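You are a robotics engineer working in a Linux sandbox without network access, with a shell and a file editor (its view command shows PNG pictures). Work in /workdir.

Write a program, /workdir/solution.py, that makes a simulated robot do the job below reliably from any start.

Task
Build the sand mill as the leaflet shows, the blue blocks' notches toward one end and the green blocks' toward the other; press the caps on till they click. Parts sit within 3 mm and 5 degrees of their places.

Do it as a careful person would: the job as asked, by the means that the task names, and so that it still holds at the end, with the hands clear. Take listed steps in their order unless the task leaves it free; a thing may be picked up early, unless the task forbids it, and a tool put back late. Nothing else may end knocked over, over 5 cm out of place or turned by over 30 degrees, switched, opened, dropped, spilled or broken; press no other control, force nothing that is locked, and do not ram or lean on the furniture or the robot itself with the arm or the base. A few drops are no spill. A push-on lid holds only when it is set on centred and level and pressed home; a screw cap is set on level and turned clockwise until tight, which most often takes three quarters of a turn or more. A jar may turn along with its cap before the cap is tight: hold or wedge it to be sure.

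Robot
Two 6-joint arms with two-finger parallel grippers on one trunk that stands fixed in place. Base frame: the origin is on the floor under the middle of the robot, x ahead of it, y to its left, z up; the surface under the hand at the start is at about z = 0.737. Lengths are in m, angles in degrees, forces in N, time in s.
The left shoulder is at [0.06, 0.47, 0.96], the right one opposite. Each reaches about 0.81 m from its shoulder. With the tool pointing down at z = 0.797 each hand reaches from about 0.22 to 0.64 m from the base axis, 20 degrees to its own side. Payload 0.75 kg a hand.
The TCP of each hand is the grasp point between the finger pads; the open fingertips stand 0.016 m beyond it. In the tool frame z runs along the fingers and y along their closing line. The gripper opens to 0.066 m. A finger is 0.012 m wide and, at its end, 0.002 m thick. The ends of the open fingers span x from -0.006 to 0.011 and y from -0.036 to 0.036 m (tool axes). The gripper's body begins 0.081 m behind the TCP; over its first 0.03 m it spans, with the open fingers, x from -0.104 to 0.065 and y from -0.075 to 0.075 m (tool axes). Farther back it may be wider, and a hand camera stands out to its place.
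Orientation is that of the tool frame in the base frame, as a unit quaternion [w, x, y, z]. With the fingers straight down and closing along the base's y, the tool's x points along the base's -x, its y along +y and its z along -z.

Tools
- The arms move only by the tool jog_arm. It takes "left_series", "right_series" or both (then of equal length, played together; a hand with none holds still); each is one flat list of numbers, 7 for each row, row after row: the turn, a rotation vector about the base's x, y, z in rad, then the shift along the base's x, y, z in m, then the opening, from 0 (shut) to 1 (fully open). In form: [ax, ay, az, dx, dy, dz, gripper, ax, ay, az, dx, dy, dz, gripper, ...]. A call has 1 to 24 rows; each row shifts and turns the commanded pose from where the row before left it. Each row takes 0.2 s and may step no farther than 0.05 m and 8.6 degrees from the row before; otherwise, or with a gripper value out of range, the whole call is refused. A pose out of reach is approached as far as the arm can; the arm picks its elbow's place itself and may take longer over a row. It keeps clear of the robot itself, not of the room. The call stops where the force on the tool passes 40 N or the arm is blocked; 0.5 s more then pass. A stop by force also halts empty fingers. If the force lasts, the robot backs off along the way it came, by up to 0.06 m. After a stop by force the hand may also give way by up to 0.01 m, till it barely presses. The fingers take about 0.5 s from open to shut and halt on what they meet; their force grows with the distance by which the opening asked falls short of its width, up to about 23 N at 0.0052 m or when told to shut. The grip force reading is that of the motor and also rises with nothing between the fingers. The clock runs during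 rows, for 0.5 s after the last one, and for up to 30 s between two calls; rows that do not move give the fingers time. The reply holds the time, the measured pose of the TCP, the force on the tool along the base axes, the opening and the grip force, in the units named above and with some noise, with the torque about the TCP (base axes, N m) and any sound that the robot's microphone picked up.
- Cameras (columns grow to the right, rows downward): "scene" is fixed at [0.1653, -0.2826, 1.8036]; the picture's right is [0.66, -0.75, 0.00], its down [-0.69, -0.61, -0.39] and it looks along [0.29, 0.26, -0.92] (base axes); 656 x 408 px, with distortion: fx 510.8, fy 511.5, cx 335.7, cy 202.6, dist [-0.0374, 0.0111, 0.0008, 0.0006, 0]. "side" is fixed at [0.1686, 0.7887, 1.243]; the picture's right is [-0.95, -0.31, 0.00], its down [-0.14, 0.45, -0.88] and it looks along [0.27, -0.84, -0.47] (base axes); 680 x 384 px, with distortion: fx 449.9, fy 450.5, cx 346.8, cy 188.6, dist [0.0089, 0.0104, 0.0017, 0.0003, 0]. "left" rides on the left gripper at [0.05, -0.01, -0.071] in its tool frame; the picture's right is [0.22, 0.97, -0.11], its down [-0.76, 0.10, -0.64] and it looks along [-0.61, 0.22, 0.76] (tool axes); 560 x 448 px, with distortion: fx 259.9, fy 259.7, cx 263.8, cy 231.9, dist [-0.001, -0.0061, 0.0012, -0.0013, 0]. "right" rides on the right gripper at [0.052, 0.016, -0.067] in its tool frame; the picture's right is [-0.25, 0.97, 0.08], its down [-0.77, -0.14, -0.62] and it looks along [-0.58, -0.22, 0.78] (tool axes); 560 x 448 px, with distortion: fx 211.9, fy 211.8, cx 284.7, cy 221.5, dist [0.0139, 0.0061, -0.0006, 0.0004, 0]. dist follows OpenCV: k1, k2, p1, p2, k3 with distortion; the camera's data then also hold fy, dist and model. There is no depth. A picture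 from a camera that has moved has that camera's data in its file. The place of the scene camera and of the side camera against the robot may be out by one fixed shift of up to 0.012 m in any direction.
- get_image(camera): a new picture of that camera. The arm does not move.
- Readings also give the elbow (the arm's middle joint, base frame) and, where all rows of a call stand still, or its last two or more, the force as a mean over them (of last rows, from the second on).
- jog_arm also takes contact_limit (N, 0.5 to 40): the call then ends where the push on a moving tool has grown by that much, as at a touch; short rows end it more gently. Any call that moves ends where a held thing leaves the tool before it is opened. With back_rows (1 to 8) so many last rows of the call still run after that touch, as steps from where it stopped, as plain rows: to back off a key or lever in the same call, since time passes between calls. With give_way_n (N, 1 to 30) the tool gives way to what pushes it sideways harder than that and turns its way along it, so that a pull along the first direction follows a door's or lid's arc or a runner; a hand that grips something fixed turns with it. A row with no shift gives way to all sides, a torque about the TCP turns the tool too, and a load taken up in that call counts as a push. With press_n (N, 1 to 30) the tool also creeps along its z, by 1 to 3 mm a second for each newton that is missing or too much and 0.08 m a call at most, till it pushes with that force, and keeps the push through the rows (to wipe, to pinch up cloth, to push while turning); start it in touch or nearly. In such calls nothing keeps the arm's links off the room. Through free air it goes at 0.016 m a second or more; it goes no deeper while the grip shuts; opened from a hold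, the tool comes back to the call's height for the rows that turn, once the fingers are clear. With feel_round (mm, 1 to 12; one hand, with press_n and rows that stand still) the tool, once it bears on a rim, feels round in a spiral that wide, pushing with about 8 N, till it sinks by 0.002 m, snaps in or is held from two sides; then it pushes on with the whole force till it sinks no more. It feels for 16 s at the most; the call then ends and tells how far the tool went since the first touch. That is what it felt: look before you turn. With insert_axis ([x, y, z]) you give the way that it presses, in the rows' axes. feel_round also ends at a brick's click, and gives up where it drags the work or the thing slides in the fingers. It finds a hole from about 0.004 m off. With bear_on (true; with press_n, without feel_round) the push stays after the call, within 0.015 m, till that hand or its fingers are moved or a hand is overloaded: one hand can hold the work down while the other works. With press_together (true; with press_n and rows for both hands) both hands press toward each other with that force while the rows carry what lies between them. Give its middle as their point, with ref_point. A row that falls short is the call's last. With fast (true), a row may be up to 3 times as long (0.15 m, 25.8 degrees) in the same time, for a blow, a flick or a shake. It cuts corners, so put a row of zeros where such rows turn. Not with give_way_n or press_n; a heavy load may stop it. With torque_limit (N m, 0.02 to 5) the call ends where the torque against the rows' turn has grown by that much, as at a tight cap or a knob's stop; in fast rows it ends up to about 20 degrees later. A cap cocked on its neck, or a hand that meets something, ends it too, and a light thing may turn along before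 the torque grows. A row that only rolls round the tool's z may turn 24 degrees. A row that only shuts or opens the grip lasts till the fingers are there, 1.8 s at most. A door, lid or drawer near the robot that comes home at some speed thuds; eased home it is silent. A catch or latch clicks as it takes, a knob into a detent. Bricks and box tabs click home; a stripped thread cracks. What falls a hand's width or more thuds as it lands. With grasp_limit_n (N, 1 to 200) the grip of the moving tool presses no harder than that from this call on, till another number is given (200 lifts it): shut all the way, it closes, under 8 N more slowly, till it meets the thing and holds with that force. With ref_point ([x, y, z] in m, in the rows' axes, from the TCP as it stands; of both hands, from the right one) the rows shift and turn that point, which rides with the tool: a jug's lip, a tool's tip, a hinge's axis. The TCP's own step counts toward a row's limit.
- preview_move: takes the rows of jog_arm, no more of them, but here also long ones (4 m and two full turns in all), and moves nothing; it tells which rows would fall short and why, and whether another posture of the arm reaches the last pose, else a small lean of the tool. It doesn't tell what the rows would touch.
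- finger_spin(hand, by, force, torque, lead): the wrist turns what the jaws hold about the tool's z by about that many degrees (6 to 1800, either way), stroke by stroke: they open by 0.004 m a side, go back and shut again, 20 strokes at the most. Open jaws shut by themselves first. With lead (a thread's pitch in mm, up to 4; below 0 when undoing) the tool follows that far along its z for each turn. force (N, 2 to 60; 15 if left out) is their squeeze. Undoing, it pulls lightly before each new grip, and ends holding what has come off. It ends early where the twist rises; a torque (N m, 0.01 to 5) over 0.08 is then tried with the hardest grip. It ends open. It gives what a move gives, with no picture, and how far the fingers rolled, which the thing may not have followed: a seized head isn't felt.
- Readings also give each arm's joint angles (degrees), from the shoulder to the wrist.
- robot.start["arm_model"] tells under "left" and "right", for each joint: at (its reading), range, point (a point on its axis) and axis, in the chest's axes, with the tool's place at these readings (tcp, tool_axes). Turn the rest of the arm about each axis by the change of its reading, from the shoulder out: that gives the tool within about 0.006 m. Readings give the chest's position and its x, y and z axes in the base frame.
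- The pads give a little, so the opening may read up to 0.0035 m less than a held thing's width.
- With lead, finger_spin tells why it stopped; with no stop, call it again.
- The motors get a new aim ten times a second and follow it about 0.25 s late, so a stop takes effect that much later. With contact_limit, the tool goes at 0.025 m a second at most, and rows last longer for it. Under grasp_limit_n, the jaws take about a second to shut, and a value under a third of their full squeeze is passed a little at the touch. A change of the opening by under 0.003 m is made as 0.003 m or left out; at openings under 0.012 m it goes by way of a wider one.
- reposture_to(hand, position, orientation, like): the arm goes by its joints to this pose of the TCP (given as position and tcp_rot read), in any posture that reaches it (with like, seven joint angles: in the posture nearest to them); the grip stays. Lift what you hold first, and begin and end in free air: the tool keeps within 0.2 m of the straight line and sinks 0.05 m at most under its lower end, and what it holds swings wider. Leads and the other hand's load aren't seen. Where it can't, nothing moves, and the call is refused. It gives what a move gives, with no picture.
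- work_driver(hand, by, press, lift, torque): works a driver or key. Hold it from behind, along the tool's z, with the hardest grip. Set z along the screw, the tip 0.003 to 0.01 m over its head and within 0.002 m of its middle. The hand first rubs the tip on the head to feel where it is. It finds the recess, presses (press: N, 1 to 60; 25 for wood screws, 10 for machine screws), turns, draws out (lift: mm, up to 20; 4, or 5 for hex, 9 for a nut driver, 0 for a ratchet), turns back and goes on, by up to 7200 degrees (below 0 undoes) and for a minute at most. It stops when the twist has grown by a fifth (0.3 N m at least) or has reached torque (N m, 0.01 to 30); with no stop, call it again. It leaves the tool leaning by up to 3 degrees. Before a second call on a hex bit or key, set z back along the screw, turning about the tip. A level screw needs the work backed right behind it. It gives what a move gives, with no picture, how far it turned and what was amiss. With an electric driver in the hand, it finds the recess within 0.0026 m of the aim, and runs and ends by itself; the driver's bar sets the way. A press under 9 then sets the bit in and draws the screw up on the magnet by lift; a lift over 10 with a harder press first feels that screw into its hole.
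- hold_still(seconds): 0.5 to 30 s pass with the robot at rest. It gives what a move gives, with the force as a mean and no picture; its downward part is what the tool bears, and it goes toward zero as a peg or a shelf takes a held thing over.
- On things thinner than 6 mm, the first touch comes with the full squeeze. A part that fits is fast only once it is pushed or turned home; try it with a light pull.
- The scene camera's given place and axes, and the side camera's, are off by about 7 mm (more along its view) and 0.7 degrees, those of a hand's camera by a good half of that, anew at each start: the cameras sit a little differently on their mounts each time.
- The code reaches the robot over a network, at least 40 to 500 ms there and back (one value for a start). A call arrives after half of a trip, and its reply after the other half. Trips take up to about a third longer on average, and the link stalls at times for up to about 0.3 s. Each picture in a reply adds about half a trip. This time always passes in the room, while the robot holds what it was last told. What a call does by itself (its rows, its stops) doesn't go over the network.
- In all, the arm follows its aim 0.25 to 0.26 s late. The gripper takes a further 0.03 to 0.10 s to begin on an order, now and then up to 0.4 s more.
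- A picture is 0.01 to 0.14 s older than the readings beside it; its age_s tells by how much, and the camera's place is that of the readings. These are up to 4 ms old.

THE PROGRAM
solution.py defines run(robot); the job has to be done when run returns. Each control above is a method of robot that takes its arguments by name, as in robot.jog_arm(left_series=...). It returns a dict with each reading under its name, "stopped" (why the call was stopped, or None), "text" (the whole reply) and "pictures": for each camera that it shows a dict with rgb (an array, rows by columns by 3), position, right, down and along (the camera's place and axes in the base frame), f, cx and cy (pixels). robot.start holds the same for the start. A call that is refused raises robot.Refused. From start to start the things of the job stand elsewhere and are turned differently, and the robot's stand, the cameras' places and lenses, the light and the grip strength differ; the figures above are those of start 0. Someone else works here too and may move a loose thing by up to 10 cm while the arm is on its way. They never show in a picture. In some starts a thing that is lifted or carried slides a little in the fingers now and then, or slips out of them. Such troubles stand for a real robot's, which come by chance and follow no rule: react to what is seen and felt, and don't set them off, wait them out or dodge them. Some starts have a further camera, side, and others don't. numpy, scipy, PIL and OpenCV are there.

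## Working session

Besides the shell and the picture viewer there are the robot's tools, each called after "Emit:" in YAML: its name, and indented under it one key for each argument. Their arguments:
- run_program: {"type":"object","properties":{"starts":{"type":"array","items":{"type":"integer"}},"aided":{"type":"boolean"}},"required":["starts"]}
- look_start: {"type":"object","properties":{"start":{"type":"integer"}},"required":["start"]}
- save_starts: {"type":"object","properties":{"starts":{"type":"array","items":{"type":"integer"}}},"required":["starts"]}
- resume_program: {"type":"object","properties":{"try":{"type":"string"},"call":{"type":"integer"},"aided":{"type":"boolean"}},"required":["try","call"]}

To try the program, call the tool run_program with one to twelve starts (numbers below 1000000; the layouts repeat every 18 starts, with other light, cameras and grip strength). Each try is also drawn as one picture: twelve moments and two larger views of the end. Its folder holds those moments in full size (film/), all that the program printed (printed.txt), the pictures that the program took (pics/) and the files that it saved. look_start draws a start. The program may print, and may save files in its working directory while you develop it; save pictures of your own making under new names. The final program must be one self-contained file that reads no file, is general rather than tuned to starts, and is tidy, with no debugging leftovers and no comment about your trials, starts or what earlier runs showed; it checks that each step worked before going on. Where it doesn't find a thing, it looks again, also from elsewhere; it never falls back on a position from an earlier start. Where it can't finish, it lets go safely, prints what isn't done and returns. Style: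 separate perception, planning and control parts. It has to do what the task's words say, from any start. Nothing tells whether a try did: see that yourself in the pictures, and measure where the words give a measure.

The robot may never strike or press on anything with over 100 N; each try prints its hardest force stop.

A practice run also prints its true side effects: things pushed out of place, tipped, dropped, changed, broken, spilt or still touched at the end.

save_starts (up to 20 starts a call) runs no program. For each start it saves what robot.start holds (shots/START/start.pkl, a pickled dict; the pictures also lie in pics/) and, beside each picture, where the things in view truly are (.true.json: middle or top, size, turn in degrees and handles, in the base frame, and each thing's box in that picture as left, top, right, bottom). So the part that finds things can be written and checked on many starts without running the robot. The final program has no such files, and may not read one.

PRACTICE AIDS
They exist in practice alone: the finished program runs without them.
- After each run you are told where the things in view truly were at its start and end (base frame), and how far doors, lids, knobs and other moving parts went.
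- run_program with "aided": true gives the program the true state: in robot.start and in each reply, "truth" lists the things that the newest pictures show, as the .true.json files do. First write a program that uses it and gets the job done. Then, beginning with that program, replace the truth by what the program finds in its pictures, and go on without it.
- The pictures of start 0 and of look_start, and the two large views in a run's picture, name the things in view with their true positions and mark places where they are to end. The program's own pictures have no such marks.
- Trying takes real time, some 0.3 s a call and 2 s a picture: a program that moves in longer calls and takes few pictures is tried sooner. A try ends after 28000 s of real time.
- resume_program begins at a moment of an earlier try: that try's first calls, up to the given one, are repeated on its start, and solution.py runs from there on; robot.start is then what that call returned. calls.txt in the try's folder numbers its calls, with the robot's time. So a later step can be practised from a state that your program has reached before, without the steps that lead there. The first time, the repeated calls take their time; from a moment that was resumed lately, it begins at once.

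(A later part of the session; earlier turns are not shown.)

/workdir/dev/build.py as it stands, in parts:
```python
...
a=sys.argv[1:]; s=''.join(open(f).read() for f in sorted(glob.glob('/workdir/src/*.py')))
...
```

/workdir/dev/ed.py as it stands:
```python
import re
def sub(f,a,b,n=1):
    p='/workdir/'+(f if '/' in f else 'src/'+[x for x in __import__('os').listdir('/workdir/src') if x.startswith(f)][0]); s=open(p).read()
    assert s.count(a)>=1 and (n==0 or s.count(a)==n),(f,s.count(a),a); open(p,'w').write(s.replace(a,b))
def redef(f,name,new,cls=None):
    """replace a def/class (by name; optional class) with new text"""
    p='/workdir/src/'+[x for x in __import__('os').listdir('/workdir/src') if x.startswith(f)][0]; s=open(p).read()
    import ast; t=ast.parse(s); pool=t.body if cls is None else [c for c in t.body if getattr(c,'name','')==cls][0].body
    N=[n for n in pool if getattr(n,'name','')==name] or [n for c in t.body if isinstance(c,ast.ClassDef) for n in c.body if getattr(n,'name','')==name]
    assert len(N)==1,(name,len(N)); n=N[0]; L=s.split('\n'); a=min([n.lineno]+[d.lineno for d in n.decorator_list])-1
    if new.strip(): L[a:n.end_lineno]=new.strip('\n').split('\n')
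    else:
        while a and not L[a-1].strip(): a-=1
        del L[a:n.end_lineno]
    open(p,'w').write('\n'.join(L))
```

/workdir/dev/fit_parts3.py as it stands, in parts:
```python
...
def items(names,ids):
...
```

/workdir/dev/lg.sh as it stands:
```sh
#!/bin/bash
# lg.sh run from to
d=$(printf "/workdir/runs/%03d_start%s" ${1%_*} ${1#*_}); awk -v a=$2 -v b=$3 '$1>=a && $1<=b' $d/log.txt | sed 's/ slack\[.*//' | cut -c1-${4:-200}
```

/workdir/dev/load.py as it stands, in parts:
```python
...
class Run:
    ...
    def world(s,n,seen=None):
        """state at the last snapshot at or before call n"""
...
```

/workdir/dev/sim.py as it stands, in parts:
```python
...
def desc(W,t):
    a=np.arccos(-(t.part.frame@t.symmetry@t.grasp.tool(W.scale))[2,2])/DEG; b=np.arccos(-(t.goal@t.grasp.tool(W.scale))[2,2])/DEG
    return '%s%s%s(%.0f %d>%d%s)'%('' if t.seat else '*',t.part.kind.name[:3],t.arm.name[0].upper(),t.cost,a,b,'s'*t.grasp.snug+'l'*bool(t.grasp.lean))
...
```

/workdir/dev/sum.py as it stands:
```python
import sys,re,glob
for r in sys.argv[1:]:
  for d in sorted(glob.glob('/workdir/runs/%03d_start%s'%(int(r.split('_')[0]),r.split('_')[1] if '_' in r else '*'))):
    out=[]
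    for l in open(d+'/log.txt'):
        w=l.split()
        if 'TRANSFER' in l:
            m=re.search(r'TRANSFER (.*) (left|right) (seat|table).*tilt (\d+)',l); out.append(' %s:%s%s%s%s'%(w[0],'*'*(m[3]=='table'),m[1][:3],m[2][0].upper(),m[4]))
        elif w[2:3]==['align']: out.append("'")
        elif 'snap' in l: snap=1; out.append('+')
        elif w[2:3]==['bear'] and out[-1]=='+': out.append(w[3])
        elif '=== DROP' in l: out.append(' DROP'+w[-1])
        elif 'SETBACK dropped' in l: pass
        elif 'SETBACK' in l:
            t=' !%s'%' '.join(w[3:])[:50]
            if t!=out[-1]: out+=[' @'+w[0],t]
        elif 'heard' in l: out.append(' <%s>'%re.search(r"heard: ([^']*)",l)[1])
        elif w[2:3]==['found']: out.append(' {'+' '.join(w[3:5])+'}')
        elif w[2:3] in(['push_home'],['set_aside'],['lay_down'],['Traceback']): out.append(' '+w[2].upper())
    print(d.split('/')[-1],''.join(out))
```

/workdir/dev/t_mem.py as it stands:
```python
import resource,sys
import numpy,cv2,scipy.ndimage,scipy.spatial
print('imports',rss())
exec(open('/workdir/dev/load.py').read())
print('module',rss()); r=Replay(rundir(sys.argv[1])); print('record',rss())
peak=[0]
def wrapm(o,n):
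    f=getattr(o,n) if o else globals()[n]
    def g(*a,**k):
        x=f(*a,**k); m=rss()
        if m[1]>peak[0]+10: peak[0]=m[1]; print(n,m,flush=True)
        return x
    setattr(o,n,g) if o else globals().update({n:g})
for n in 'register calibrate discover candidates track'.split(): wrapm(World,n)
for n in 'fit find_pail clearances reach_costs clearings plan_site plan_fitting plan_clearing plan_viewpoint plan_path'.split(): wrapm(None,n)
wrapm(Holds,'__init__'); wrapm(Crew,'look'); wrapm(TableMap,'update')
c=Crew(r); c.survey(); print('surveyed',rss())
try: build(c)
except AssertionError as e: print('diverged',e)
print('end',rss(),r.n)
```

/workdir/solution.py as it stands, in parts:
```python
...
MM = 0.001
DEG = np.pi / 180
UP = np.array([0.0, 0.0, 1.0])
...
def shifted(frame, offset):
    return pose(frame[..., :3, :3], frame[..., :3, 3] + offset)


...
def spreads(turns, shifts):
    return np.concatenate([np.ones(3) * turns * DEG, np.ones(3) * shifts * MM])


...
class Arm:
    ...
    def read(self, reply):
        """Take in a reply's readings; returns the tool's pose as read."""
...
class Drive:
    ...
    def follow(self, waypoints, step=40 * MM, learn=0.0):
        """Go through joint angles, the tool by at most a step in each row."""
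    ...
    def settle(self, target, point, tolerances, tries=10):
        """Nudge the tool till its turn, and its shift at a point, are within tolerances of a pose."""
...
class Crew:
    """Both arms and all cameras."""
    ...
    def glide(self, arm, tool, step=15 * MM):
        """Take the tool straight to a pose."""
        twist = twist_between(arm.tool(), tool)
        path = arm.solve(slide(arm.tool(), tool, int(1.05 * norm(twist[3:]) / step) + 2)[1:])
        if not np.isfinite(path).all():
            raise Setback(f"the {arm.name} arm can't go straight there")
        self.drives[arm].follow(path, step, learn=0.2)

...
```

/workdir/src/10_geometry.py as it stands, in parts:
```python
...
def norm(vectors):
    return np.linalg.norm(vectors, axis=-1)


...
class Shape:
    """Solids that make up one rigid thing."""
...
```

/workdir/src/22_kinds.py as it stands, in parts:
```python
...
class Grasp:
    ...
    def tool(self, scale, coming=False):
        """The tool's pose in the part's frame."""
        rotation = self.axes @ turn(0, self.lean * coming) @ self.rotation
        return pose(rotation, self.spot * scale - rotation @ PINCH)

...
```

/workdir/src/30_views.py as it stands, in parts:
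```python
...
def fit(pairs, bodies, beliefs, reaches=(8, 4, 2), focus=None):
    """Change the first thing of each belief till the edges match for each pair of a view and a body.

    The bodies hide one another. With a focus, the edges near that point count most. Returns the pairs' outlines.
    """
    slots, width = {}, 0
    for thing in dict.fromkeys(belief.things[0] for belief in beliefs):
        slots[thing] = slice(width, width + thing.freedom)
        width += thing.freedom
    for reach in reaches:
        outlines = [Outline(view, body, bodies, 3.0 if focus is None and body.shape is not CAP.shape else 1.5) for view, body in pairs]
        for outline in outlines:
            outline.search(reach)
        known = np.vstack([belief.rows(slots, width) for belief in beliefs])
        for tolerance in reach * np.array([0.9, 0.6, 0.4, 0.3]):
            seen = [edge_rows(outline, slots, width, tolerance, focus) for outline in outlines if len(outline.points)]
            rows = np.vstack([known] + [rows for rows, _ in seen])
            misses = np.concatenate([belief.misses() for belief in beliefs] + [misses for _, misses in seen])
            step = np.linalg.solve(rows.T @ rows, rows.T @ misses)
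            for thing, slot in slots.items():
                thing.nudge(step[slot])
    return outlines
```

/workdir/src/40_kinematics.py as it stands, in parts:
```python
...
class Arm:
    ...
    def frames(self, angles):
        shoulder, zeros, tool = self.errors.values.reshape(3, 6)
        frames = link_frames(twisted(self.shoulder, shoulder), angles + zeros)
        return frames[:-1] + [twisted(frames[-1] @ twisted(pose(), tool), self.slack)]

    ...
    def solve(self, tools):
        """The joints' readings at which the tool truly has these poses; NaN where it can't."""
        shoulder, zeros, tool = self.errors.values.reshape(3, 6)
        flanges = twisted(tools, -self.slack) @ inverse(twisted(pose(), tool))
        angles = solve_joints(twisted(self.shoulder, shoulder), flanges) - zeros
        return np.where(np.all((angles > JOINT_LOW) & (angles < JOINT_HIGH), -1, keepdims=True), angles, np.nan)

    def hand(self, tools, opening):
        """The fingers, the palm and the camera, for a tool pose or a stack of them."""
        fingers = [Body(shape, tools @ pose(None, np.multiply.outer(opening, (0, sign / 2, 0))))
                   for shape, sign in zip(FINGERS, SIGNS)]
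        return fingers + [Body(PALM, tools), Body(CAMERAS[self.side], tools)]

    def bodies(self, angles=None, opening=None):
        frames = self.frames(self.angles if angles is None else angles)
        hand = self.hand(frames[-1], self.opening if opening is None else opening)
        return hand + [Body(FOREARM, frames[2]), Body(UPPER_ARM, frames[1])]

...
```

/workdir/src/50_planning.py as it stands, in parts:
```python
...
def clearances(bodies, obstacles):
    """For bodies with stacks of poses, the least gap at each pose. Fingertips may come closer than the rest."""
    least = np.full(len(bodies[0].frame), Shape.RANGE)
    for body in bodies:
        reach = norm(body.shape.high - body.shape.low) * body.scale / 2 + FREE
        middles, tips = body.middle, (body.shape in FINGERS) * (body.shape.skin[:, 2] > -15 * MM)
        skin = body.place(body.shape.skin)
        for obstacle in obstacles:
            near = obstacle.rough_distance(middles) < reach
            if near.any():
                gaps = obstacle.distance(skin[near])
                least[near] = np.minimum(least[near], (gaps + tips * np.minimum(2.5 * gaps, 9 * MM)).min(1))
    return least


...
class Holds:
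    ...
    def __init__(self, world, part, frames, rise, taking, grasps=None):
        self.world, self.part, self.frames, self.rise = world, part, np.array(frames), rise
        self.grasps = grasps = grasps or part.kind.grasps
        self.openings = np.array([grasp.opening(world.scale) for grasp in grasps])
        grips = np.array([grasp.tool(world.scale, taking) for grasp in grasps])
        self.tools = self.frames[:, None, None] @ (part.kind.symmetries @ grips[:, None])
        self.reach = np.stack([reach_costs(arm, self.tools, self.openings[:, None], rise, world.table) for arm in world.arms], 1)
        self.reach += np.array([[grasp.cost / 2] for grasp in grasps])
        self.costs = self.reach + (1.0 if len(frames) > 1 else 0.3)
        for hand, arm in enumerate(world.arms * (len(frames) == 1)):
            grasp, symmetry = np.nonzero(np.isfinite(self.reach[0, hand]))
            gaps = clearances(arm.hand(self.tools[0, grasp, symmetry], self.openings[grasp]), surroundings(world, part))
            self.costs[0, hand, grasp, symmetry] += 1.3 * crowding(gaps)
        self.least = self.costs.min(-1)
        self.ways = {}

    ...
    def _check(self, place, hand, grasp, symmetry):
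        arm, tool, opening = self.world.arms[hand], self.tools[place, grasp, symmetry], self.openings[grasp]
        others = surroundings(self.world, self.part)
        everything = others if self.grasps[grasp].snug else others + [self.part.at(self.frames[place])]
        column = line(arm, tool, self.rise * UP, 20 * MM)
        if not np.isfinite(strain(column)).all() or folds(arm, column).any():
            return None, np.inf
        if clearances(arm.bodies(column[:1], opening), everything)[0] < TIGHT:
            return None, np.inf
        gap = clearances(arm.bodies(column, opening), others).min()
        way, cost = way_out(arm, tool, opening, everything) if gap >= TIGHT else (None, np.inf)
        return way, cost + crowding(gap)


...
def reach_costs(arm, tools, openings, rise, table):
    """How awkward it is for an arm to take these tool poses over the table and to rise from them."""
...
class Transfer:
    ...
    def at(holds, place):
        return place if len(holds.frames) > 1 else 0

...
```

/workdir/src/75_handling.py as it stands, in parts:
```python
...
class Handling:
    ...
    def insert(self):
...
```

```bash
cd /workdir && export OMP_NUM_THREADS=1 OPENBLAS_NUM_THREADS=1; grep -n "\.tools" src/*.py dev/*.py | cut -c1-150; cat > /tmp/e.py <<'E'
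import sys; sys.path.insert(0,'dev')
from ed import *
sub('30','''            seen = [edge_rows(outline, slots, width, tolerance, focus) for outline in outlines if len(outline.points)]
            rows = np.vstack([known] + [rows for rows, _ in seen])
            misses = np.concatenate([belief.misses() for belief in beliefs] + [misses for _, misses in seen])
            step = np.linalg.solve(rows.T @ rows, rows.T @ misses)
''','''            stiffness, pull = known.T @ known, known.T @ np.concatenate([belief.misses() for belief in beliefs])
            for rows, misses in (edge_rows(each, slots, width, tolerance, focus) for each in outlines if len(each.points)):
                stiffness, pull = stiffness + rows.T @ rows, pull + rows.T @ misses
            step = np.linalg.solve(stiffness, pull)
''')
sub('50','''        grips = np.array([grasp.tool(world.scale, taking) for grasp in grasps])
        self.tools = self.frames[:, None, None] @ (part.kind.symmetries @ grips[:, None])
        self.reach = np.stack([reach_costs(arm, self.tools, self.openings[:, None], rise, world.table) for arm in world.arms], 1)
''','''        self.grips = part.kind.symmetries @ np.array([[grasp.tool(world.scale, taking)] for grasp in grasps])
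        self.reach = np.concatenate([
            np.stack([reach_costs(arm, some @ self.grips, self.openings[:, None], rise, world.table) for arm in world.arms], 1)
            for some in np.array_split(self.frames[:, None, None], len(frames) // 20 + 1)])
''')
sub('50','arm.hand(self.tools[0, grasp, symmetry], self.openings[grasp])','arm.hand(self.frames @ self.grips[grasp, symmetry], self.openings[grasp])')
sub('50','arm, tool, opening = self.world.arms[hand], self.tools[place, grasp, symmetry], self.openings[grasp]','arm, tool, opening = self.world.arms[hand], self.frames[place] @ self.grips[grasp, symmetry], self.openings[grasp]')
E
python3 /tmp/e.py; sed -i 's/^    out=\[\]$/    out=[]\n    if not glob.glob(d+"\/log.txt"): continue/' dev/sum.py; time python3 dev/t_mem.py 23_126;  python3 dev/sum.py 23 | tail -7
```

```text
src/50_planning.py:128:        self.tools = self.frames[:, None, None] @ (part.kind.symmetries @ grips[:, None])
src/50_planning.py:129:        self.reach = np.stack([reach_costs(arm, self.tools, self.openings[:, None], rise, world.table) for arm in world.arms], 
src/50_planning.py:134:            gaps = clearances(arm.hand(self.tools[0, grasp, symmetry], self.openings[grasp]), surroundings(world, part))
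src/50_planning.py:153:        arm, tool, opening = self.world.arms[hand], self.tools[place, grasp, symmetry], self.openings[grasp]
imports (78, 78)
module (84, 84)
record (101, 102)
look (121, 123)
look (137, 137)
fit (150, 149)
fit (169, 169)
fit (223, 277)
fit (233, 307)
fit (246, 319)
fit (334, 334)
surveyed (330, 336)
clearances (339, 392)
clearances (309, 438)
Setback: the base isn't where it was
clearances (309, 451)
diverged (233, 'reposture_to', 'jog_arm')
end (309, 451) 233
023_start129  70:*bluL0 90:bluL55' 134:bluR30' 177:redR5' 228:greL29' 267:*greL30 @276 !left arm: the part slipped out of the fingers {True 0} 301:*greL30 319:greL29' 355:yelR2' 388:briR15 @398 !right arm: the part slipped out of the fingers {True 0} 422:briR0' 453:capL44''''+18 571:capL34'+12 618:capL34''+24 664:capL14'' 749:capR15 PUSH_HOME'+12 767:hopR15'
023_start130  70:*basL45 @83 !the base hasn't followed the hand {True 0} 104:*basR60 125:bluL30' 167:*bluL0 190:bluL47' 228:redR9' 281:greL47'' 334:*greL30 357:greL30'''' 429:yelR3' 463:briR14' 507:capL44''+24 558:capL34'''''+18 646:capL35'+12 687:capL45''+12 730:hopR15'
023_start131  70:*bluL0 90:*greL0 108:*basR45 133:*bluL15 156:bluL56' 193:*bluL0 214:bluL48' 259:redR4' 293:greL15' 348:greL25' 386:yelR1' 420:briR15' {True 0} 476:capL35'+12 508:capL15'+12 542:capL0'+18 575:capR34'+12 609:hopR14 @614 !the hopper isn't where it was {True 0} 637:hopR14 @650 !the hopper has slid too far in the fingers SET_ASIDE 662:hopR14'
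023_start132  70:*bluL14 90:*greL0 108:*bluL30 128:*basR45 145:*basL45 167:*basL45 187:*bluL14 206:bluL56' 245:*bluL14 269:bluL56' 307:redR5' 349:greL39' 389:greL15' 426:yelR3' 458:briR14' 492:capL14''+24 541:capL0''+24 595:capL44'+12 633:capL34'+12 667:hopR15'
023_start133  70:*bluL0 89:*basR45 112:bluL55' 156:bluL29' 199:redR10' 231:greL29' 268:greR14''' 336:yelR3' 370:briR14' 403:capL34'+18 438:capL35'+18 475:capL35'+18 510:capR34''+30 560:hopR30'
023_start134  70:*basR45 90:bluR55' 129:*bluL0 150:bluL47'' 201:redR5' 253:greL29' 295:greL40' 338:yelR12' 380:briR15' 413:capL35'+18 447:capL45'+12 479:capL35 @484 !the cap isn't where it was {True 0} 507:capL14'+12 537:capL35''+18 596:hopR0'
023_start135  70:*basR45 86:*basR45 102:*basR45 122:*basR45 144:bluL48' 183:*bluL0 206:bluL56' 244:redR4' 285:greR0' 328:greL29' 372:yelR17' 411:briR0' 446:capL0''+18 489:capL15'''+24 551:capL29'+12 586:capL34'+18 627:hopR14'
real	1m2.381s
user	1m0.656s
sys	0m1.708s
```

```bash
cd /workdir && export OMP_NUM_THREADS=1 OPENBLAS_NUM_THREADS=1; cat > /tmp/e.py <<'E'
import sys; sys.path.insert(0,'dev')
from ed import *
sub('50','''    least = np.full(len(bodies[0].frame), Shape.RANGE)
''','''    count = len(bodies[0].frame)
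    if count > 100:
        return np.concatenate([clearances([body.at(body.frame[first:first + 100]) for body in bodies], obstacles)
                               for first in range(0, count, 100)])
    least = np.full(count, Shape.RANGE)
''')
E
python3 /tmp/e.py; cat dev/ov.py; dev/lg.sh 23_130 568 640 240 | grep -v "settle\|align" | sed 's/ d\[[-0-9. ]*\] e/ e/2; s/ bri .*//; s/miss \[[-0-9.]* *[-0-9.]* *[-0-9.]* /miss [/; s/d\[[-0-9.]* *[-0-9.]* *[-0-9.]* /d[/; s/ F .*//' | cut -c1-150 | head -24
```

```text
exec(open('/workdir/dev/load.py').read())
# ov.py run zoom crop n...
R=Run(sys.argv[1]); k=int(sys.argv[2]); c=int(sys.argv[3]); ims=[]
for n in map(int,sys.argv[4:]):
    W,V,q=R.world(n,True); P=[W.parts[i] for i in q['which']]; r=W.track(V,P,*q['a'],**q['k']); print(q['n'],{p.kind.name:np.round(m,2) for p,m in r.items()})
    for v in V:
        O=[Outline(v,p,W.parts,4) for p in P]; [o.search(2) for o in O]
        if c:
            ctr=v.project(P[0].middle[None])[0]; x,y=np.clip(ctr-c/2,0,v.size-c).astype(int); ims.append(draw(v,O,k)[y*k:(y+c)*k,x*k:(x+c)*k])
        else: ims.append(draw(v,O,k))
mont(ims,min(len(ims),max(1,1400//ims[0].shape[1])),'/workdir/out/a.png')
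 568 777 glide z797 miss [0.5 -0.1 -0. ]
 568 777 insert
 569 777 see l cap 90 d[0.1 -0.1 0.1] e[-4.8 5.5 -0.5]
 569 777 carry_over
 573 787 see l cap 90 d[-0.3 0.1 -0. ] e[0.9 5.5 -0.4]
 577 792 see lr cap 90/92 d[-0. 0. 0.] e[1.1 5.5 -1.4] bas 73/88 e[1.2 5.9 -1.2]1.0
 578 794 glide z945 miss [0.2 -0.7 1.6]
 582 796 see lr cap 90/93 d[0. -0. -0.] e[1.5 5.5 -1. ] bas 76/88 e[1.3 5.7 -1.3]0.9
 583 798 glide z931 miss [-1.3 1.1 -7.3]
 585 798 see lr cap 90/91 d[-0. 0.1 0.1] e[1.3 5.3 -1.5] bas 76/85 e[1.4 5.5 -1.3]1.2
 587 798 see lr cap 90/91 d[0. -0. -0.] e[1.3 5.2 -1.5] bas 73/90 e[1.5 5.5 -1.3]1.2
 588 800 glide z945 miss [-1.2 1.7 -1.5]
 594 804 see lr cap 90/93 d[0. -0.1 -0.1] e[1.5 5.6 -1.2] bas 71/90 e[1.2 5.5 -1.3]1.1
 595 806 glide z931 miss [-0.2 0.7 -6.3]
 597 806 see lr cap 90/91 d[-0. 0. 0.] e[1.5 4.7 -1.7] bas 70/91 e[1.1 5.2 -1.3]1.2
 599 806 see lr cap 90/88 d[0. -0. -0.] e[1.5 4.7 -1.5] bas 70/87 e[1.1 5.3 -1.3]1.2
 600 809 glide z944 miss [-1.1 -0.8 0.6]
 608 815 see lr cap 90/93 d[0. 0. -0.] e[1.9 5. -1.5] bas 70/85 e[1.2 5.1 -1.3]1.2
 609 817 glide z931 miss [-0.8 1.4 -6.6]
 611 817 see lr cap 90/92 d[0.2 -0.1 0. ] e[2. 4.5 -1.1] bas 64/85 e[1.2 4.9 -1.3]0.2
 613 817 see lr cap 90/91 d[0.1 -0.1 -0.1] e[2. 4.4 -1.1] bas 69/88 e[1.3 4.9 -1.3]0.2
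 614 819 glide z944 miss [1.1 -0.9 1.4]
 618 821 see lr cap 90/93 d[0. -0. -0.1] e[1.4 4.5 -1. ] bas 71/89 e[1.1 5.1 -1.3]1.2
 623 825 see lr cap 90/89 d[-0. -0. -0.] e[1.4 4.9 -1.2] bas 70/91 e[1.2 5.2 -1.3]1.1
```

```bash
cd /workdir && export OMP_NUM_THREADS=1 OPENBLAS_NUM_THREADS=1; cat dev/build.py; cat > /tmp/a.py <<'E'
exec(open('/workdir/dev/load.py').read())
P=[]
for r,n in (('23_130',582),('23_130',530),('23_129',480),('23_129',690),('22_122',594),('22_124',475),('23_135',512),('23_126',600)):
    W,V,q=Run(r).world(n,True); a=W.arms[0]; P.append((a.solve(shifted(a.tool(),0.06*UP))/DEG).round(1).tolist())
open('dev/exp_desc.py','w').write('''

POSTURES=%s
def run(robot):
    np.set_printoptions(precision=2,suppress=True,linewidth=200)
    crew=Crew(robot); rng=np.random.default_rng(0)
    for arm,d in crew.drives.items(): d.follow([arm.angles-(0,8*DEG,0,0,0,0),arm.park])
    arm=crew.world.arms[0]; d=crew.drives[arm]; R=[]
    for q in np.array(POSTURES)*DEG:
        T=arm.tool(q); at=lambda h,o=0: shifted(T,h*MM*UP+o); miss=lambda h:(arm.tool()-at(h))[:3,3]/MM
        d.follow([arm.solve(at(12))],learn=0.2); r=[]
        for k in range(5):
            x=[]; crew.glide(arm,at(0),10*MM); d.settle(at(0),T[:3,3],spreads(3,np.array([.6,.6,2.5])),6); x.append(miss(0))
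            h=miss(0)[2]
            for j in range(4): h-=2; crew.glide(arm,at(h),4*MM); x.append(miss(h))
            r.append(x); crew.glide(arm,at(-14),4*MM)
        R.append(r)
    import pickle; pickle.dump(np.array(R),open('desc.pkl','wb'))
'''%P)
E
python3 /tmp/a.py; cat src/*.py dev/exp_desc.py > solution.py
```

```text
import sys,glob,time,os
# build.py [final] [extra files...]
a=sys.argv[1:]; s=''.join(open(f).read() for f in sorted(glob.glob('/workdir/src/*.py')))
if a[:1]!=['final']:
    tag=time.strftime('%d%H%M%S'); s+=''.join(open('/workdir/dev/'+f+'.py').read() for f in a+['hooks'])+f'BUILD="{tag}"\n'
    os.makedirs('/workdir/old/builds',exist_ok=True); open(f'/workdir/old/builds/{tag}.py','w').write(s)
open('/workdir/solution.py','w').write(s); compile(s,'solution.py','exec'); print(len(s.splitlines()),'lines')
```

Emit:
run_program:
  starts: [130,122]
  aided: true

```text
start 130: the program crashed; ended at 225 s after 195 calls; force stops 0; side effects: none; picture: runs/024_start130/film.png
truly, at the start (base frame, m): mill base middle [0.508, -0.058, 0.834], turned -52.0 degrees; blue side block middle [0.619, 0.274, 0.769], turned 157.0 degrees; blue side block middle [0.351, 0.128, 0.769], turned -86.0 degrees; green side block middle [0.458, 0.168, 0.781], turned 83.0 degrees; green side block middle [0.618, 0.175, 0.781], turned -88.0 degrees; red paddle wheel middle [0.452, -0.243, 0.793], turned 89.0 degrees; yellow paddle wheel middle [0.449, -0.333, 0.793], turned 89.0 degrees; mill bridge middle [0.628, -0.306, 0.762], turned 103.0 degrees; sand hopper middle [0.565, -0.479, 0.771], turned -30.0 degrees; post cap middle [0.481, 0.322, 0.754], turned -44.0 degrees; post cap middle [0.56, 0.343, 0.754], turned -119.0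 degrees; post cap middle [0.763, 0.303, 0.754], turned -21.0 degrees; post cap middle [0.356, 0.415, 0.754], turned 117.0 degrees; wheel rest middle [0.45, -0.286, 0.772], turned -91.0 degrees
truly, at the end (base frame, m): mill base middle [0.508, -0.058, 0.834], turned -52.0 degrees; blue side block middle [0.619, 0.274, 0.769], turned 157.0 degrees; blue side block middle [0.351, 0.128, 0.769], turned -86.0 degrees; green side block middle [0.458, 0.168, 0.781], turned 83.0 degrees; green side block middle [0.618, 0.175, 0.781], turned -88.0 degrees; red paddle wheel middle [0.452, -0.243, 0.793], turned 89.0 degrees; yellow paddle wheel middle [0.449, -0.333, 0.793], turned 89.0 degrees; mill bridge middle [0.628, -0.306, 0.762], turned 103.0 degrees; sand hopper middle [0.565, -0.479, 0.771], turned -30.0 degrees; post cap middle [0.481, 0.322, 0.754], turned -44.0 degrees; post cap middle [0.56, 0.343, 0.754], turned -119.0 degrees; post cap middle [0.763, 0.303, 0.754], turned -21.0 degrees; post cap middle [0.356, 0.415, 0.754], turned 117.0 degrees; wheel rest middle [0.45, -0.286, 0.772], turned -91.0 degrees
  r = _umath_linalg.det(a, signature=signature)
Traceback (most recent call last):
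  File "solution.py", line 2514, in run
    d.follow([arm.solve(at(12))],learn=0.2); r=[]
    ~~~~~~~~^^^^^^^^^^^^^^^^^^^^^^^^^^^^^^^
  File "solution.py", line 1953, in follow
    twists = 8 * twist_between(tools[:-1], tools[1:])
                 ~~~~~~~~~~~~~^^^^^^^^^^^^^^^^^^^^^^^
  File "solution.py", line 65, in twist_between
    return np.concatenate([Rotation.from_matrix(relative).as_rotvec(),
                           ~~~~~~~~~~~~~~~~~~~~^^^^^^^^^^
  File "scipy/spatial/transform/_rotation.pyx", line 1159, in scipy.spatial.transform._rotation.Rotation.from_matrix
numpy.linalg.LinAlgError: SVD did not converge

start 122: the program crashed; ended at 274 s after 185 calls; force stops 0; side effects: none; picture: runs/024_start122/film.png
truly, at the start (base frame, m): mill base middle [0.391, -0.145, 0.836], turned -69.0 degrees; blue side block middle [0.224, 0.081, 0.763], turned -85.0 degrees; blue side block middle [0.587, 0.006, 0.763], turned -95.0 degrees; green side block middle [0.388, 0.148, 0.776], turned 104.0 degrees; green side block middle [0.607, 0.194, 0.776], turned 99.0 degrees; red paddle wheel middle [0.33, -0.34, 0.79], turned 83.0 degrees; yellow paddle wheel middle [0.318, -0.44, 0.79], turned 83.0 degrees; mill bridge middle [0.507, -0.418, 0.754], turned -68.0 degrees; sand hopper middle [0.596, -0.563, 0.765], turned 35.0 degrees; post cap middle [0.44, 0.259, 0.745], turned -35.0 degrees; post cap middle [0.387, 0.25, 0.745], turned -115.0 degrees; post cap middle [0.354, 0.096, 0.745], turned 38.0 degrees; post cap middle [0.633, 0.304, 0.745], turned -76.0 degrees; wheel rest middle [0.325, -0.387, 0.766], turned -97.0 degrees
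truly, at the end (base frame, m): mill base middle [0.346, -0.08, 0.836], turned -68.0 degrees; blue side block middle [0.224, 0.081, 0.763], turned -85.0 degrees; blue side block middle [0.587, 0.006, 0.763], turned -95.0 degrees; green side block middle [0.388, 0.148, 0.776], turned 104.0 degrees; green side block middle [0.607, 0.194, 0.776], turned 99.0 degrees; red paddle wheel middle [0.33, -0.34, 0.79], turned 83.0 degrees; yellow paddle wheel middle [0.318, -0.44, 0.79], turned 83.0 degrees; mill bridge middle [0.507, -0.418, 0.754], turned -68.0 degrees; sand hopper middle [0.596, -0.563, 0.765], turned 35.0 degrees; post cap middle [0.44, 0.259, 0.745], turned -35.0 degrees; post cap middle [0.387, 0.25, 0.745], turned -115.0 degrees; post cap middle [0.354, 0.096, 0.745], turned 38.0 degrees; post cap middle [0.633, 0.304, 0.745], turned -76.0 degrees; wheel rest middle [0.325, -0.387, 0.766], turned -97.0 degrees
  r = _umath_linalg.det(a, signature=signature)
Traceback (most recent call last):
  File "solution.py", line 2514, in run
    d.follow([arm.solve(at(12))],learn=0.2); r=[]
    ~~~~~~~~^^^^^^^^^^^^^^^^^^^^^^^^^^^^^^^
  File "solution.py", line 1953, in follow
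    twists = 8 * twist_between(tools[:-1], tools[1:])
                 ~~~~~~~~~~~~~^^^^^^^^^^^^^^^^^^^^^^^
  File "solution.py", line 65, in twist_between
    return np.concatenate([Rotation.from_matrix(relative).as_rotvec(),
                           ~~~~~~~~~~~~~~~~~~~~^^^^^^^^^^
  File "scipy/spatial/transform/_rotation.pyx", line 1159, in scipy.spatial.transform._rotation.Rotation.from_matrix
numpy.linalg.LinAlgError: SVD did not converge
```

```bash
cd /workdir && python3 - <<'E'
import pickle,numpy as np,glob
np.set_printoptions(precision=1,suppress=True,linewidth=200)
for f in sorted(glob.glob('runs/024*/desc.pkl')):
    R=pickle.load(open(f,'rb')); L=np.linalg.norm(R[...,:2],axis=-1)
    print(f,'rms by step',np.sqrt((L**2).mean((0,1))).round(2).tolist())
    for r in R: print(' hover',np.linalg.norm(r[:,0,:2],axis=1),'x@6',r[:,3,0],'y@6',r[:,3,1],'z',r[:,3,2], 'path',r[0,:,0])
E
```

```text
(no output)
```

```bash
cd /workdir && python3 dev/build.py && wc -l solution.py src/*.py && cat dev/build.py && cat dev/hooks.py && cat src/80_job.py
```

```text
2594 lines
  2594 solution.py
   224 src/10_geometry.py
   106 src/20_shapes.py
   171 src/22_kinds.py
    57 src/25_colours.py
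   274 src/30_views.py
   115 src/40_kinematics.py
   498 src/45_world.py
   392 src/50_planning.py
    46 src/55_planner.py
   123 src/60_control.py
   158 src/70_crew.py
   296 src/75_handling.py
    43 src/80_job.py
  5097 total
import sys,glob,time,os
# build.py [final] [extra files...]
a=sys.argv[1:]; s=''.join(open(f).read() for f in sorted(glob.glob('/workdir/src/*.py')))
if a[:1]!=['final']:
    tag=time.strftime('%d%H%M%S'); s+=''.join(open('/workdir/dev/'+f+'.py').read() for f in a+['hooks'])+f'BUILD="{tag}"\n'
    os.makedirs('/workdir/old/builds',exist_ok=True); open(f'/workdir/old/builds/{tag}.py','w').write(s)
open('/workdir/solution.py','w').write(s); compile(s,'solution.py','exec'); print(len(s.splitlines()),'lines')


# ---- development recorder ----
import pickle as _pk, time as _time, traceback as _tb, os as _os
np.set_printoptions(precision=1,suppress=True,linewidth=200); _U=np.r_[[1/DEG]*3,[1000]*3]
ALLTRUTH={}; _LOG=[]; _SNAPS=[]
def log(*a): _LOG.append('%4d %5.0f '%(REC.n,REC.clock)+' '.join(str(x) for x in a))
def _snap(W):
    P=W.parts
    return dict(n=REC.n,size=W.size.values,level=W.level.values,fixed=dict(W.fixed_cameras),
        parts=[(KINDS.index(p.kind),p.frame,p.stance,LEAFLET.index(p.seat) if p.seat else None) for p in P],
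        arms=[dict(errors=a.errors.values,slack=a.slack,mount=a.mount,angles=a.angles,opening=a.opening,hold=a.hold,load=P.index(a.load) if a.load in P else None) for a in W.arms])
class _Rec:
    def __init__(s, robot):
        s.r=robot; s.start=robot.start; s.Refused=robot.Refused; s.log=[]; s.n=0; s.clock=0; s.truth={}; s.last=robot.start
    def __getattr__(s, name):
        def call(**kw):
            try: o=getattr(s.r,name)(**kw)
            except s.Refused as e:
                s.log.append((name,kw,str(e))); print('REFUSED',name,e); raise
            s.n+=1; s.clock=o.get('clock',s.clock)
            k=dict(o)
            if 'pictures' in o: k['pictures']={c:{**p,'rgb':None} for c,p in o['pictures'].items()}
            s.log.append((name,kw,k))
            if name!='get_image':
                s.last=o; s.truth={}
                odd=[l for l in o['text'].split('\n') if l and not l.startswith(('clock','left_','right_','chest','left joints','right joints','hardest','stops so far'))]
                if odd: log('   ##',odd)
            else:
                o['pictures'][kw['camera']]['n']=s.n
                for t in o.get('truth') or []: s.truth[(t['name'],tuple(t['centre']))]=t
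                for n in {t['name'] for t in s.truth.values()}: ALLTRUTH[n]=[t for t in s.truth.values() if t['name']==n]
            return o
        return call
_TN={'base':'mill base','blue block':'blue side block','green block':'green side block','cap':'post cap','bridge':'mill bridge','hopper':'sand hopper','red wheel':'red paddle wheel','yellow wheel':'yellow paddle wheel','wheel rest':'wheel rest'}
def _err(p):
    T=ALLTRUTH.get(_TN[p.kind.name])
    if not T: return ''
    t=min(T,key=lambda t:norm(p.middle-t['centre'])); y=wrap(heading(p.frame)/DEG-t['yaw']-180*(p.kind is GREEN_BLOCK),360 if p.kind in BLOCKS else 180)
    return 'e%s'%((p.middle-t['centre'])*1000)+('' if p.kind in (CAP,)+WHEELS else '%.1f'%y)
def _wrap(cls,name,before=None,after=None):
    f=getattr(cls,name) if cls else globals()[name]
    def g(*a,**k):
        c=before(*a,**k) if before else None
        r=f(*a,**k)
        if after: after(c,r,*a,**k)
        return r
    if cls: setattr(cls,name,g)
    else: globals()[name]=g
def _view_after(c,v,W,camera,picture): v.n=picture.get('n'); v.name=camera
_wrap(World,'view',None,_view_after)
def _track_before(W,views,parts,*a,**k):
    s=_snap(W); _SNAPS.append(dict(s,views=[(v.name,v.n) for v in views],which=[W.parts.index(p) for p in parts],a=a,k=k)); return s
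def _track_after(s,r,W,views,parts,*a,**k):
    t=[]
    for p in parts:
        H=[i for i,x in enumerate(W.arms) if x.load is p]
        d=twist_between(s['arms'][H[0]]['hold'],W.arms[H[0]].hold)*_U if H else twist_between(s['parts'][W.parts.index(p)][1],p.frame)*_U
        t.append('%s %s d%s %s'%(p.kind.name[:3],'/'.join('%d'%(100*m) for m in r[p]),d if H or p.seat else d[2:5],_err(p)))
    log('  see',''.join(v.name[0] for v in views),*t,*['slack%s'%(x.slack*_U)[3:] for x in W.arms if x is views[0].arm])
_wrap(World,'track',_track_before,_track_after)
def _h(h,*a,**k):
    t=h.transfer; log('TRANSFER',t.part.kind.name,t.arm.name,'seat' if t.seat else 'table','cost %.1f'%t.cost,'from',t.part.frame[:2,3]*1000,'to',t.goal[:2,3]*1000,'spot',t.grasp.spot*1000,'tilt %d'%(np.arccos(-(t.goal@t.grasp.tool(1))[2,2])/DEG),'lean %d'%(t.grasp.lean/DEG))
_wrap(Handling,'__init__',None,lambda c,r,h,*a,**k:_h(h))
for _n in ('seize','release','carry_over','align','press','put_down','insert','back_out','set_aside','lay_down','push_home'):
    if hasattr(Handling,_n): _wrap(Handling,_n,lambda h,*a,_n=_n,**k:(log(' '+_n),_SNAPS.append(dict(_snap(h.world),step=_n))))
def _glide_after(c,r,crew,arm,tool,*a,**k): log('  glide z%.0f miss'%(tool[2,3]*1000),twist_between(arm.tool(),tool)*_U,'F',np.array(REC.last[arm.name+'_force']))
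_wrap(Crew,'glide',None,_glide_after)
_wrap(Drive,'settle',lambda *a,**k:REC.n,lambda c,r,d,target,point,*a,**k:log('  settle',REC.n-c,miss_at(d.arm.tool(),target,point)*_U))
_wrap(Drive,'bear_down',None,lambda c,r,d,an,pt,f:log('  bear %.0f moved'%f[-1],twist_between(d.arm.tool(an),d.arm.tool())*_U,'F',np.array(REC.last[d.arm.name+'_force'])))
_wrap(Drive,'grip',None,lambda c,r,d,o,**k:log('  grip %.1f -> %.1f'%(o*1000,d.arm.opening*1000)))
_wrap(Crew,'__init__',None,lambda c,r,crew,*a:globals().update(CREW=crew))
def _find_before(crew,kind): log('FIND',kind.name); _SNAPS.append(dict(_snap(crew.world),step='find'))
_wrap(Crew,'find',_find_before,lambda c,r,crew,kind:log(' found',r,*([crew.world.parts[-1].stance,'seated' if crew.world.parts[-1].seat else '',crew.world.parts[-1].middle*1000,_err(crew.world.parts[-1])] if r else []),'TRUE',[(t['centre'],t['yaw'],t['tilt']) for t in ALLTRUTH.get(_TN[kind.name],[])]))
_wrap(World,'rediscover',lambda W,kind,views,hints:_SNAPS.append(dict(_snap(W),step='rediscover',kind=KINDS.index(kind),hints=list(hints),old=[(v.name,v.n,v.frame,[b.frame for b in v.robot]) for v in views])))
_wrap(Crew,'survey',None,lambda c,r,crew:log('survey',len(crew.world.parts),'scale %.3f'%crew.world.scale,list(crew.world.fixed_cameras)))
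def _setback(s,*a): Exception.__init__(s,*a); log('!!SETBACK',*a)
Setback.__init__=_setback
_run=run
def run(robot):
    global REC
    REC=_Rec(robot)
    try: _run(REC)
    except Exception: print(_tb.format_exc()[-200:]); log(_tb.format_exc())
    finally:
        T=CREW.world.table
        with open('rec.pkl','wb') as f: _pk.dump((dict(robot.start),REC.log,BUILD),f)
        with open('snaps.pkl','wb') as f: _pk.dump((_SNAPS+[dict(_snap(CREW.world),step='end')],T and T.__dict__),f)
        with open('log.txt','w') as f: f.write(__import__('re').sub(r'\[ +','[',__import__('re').sub(r'(?<=[\d.])  +',' ','\n'.join(_LOG)))+'\n')
        print('cpu',round(_time.process_time()),'pics',sum(l[0]=='get_image' for l in REC.log),'calls',REC.n,'setbacks',sum('!!SET' in l for l in _LOG))


# =====================================================================================
# The job
# =====================================================================================

MOST_TRANSFERS, MOST_SETBACKS_IN_A_ROW = 70, 10


def build(crew):
    """Fill the seats in the leaflet's order."""
    world, planner, setbacks = crew.world, Planner(crew.world), 0
    for _ in range(MOST_TRANSFERS):
        transfer = None
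        try:
            crew.refresh()
            if seat := world.next_seat():
                transfer = planner.next_transfer(seat)
                if transfer is None:
                    for part in [part for part in world.loose() if part.kind is seat.kind][:1]:
                        world.lose(part)
                    raise Setback(f"no way to fit the {seat.kind.name}")
                Handling(crew, transfer).run()
                setbacks = 0 if transfer.seat else setbacks
        except Setback as setback:
            print("Setback:", setback)
            setbacks += 1
            if transfer:
                planner.note_failure(transfer)
        if world.next_seat() is None or setbacks == MOST_SETBACKS_IN_A_ROW:
            return


def run(robot):
    crew = Crew(robot)
    try:
        crew.survey()
        build(crew)
        crew.park(*crew.world.arms)
    except Setback as setback:
        print("Stopped:", setback)
    undone = [seat.kind.name for seat in crew.world.open_seats()]
    print("Not fitted: " + ", ".join(undone) if undone else "The sand mill is built.")
```

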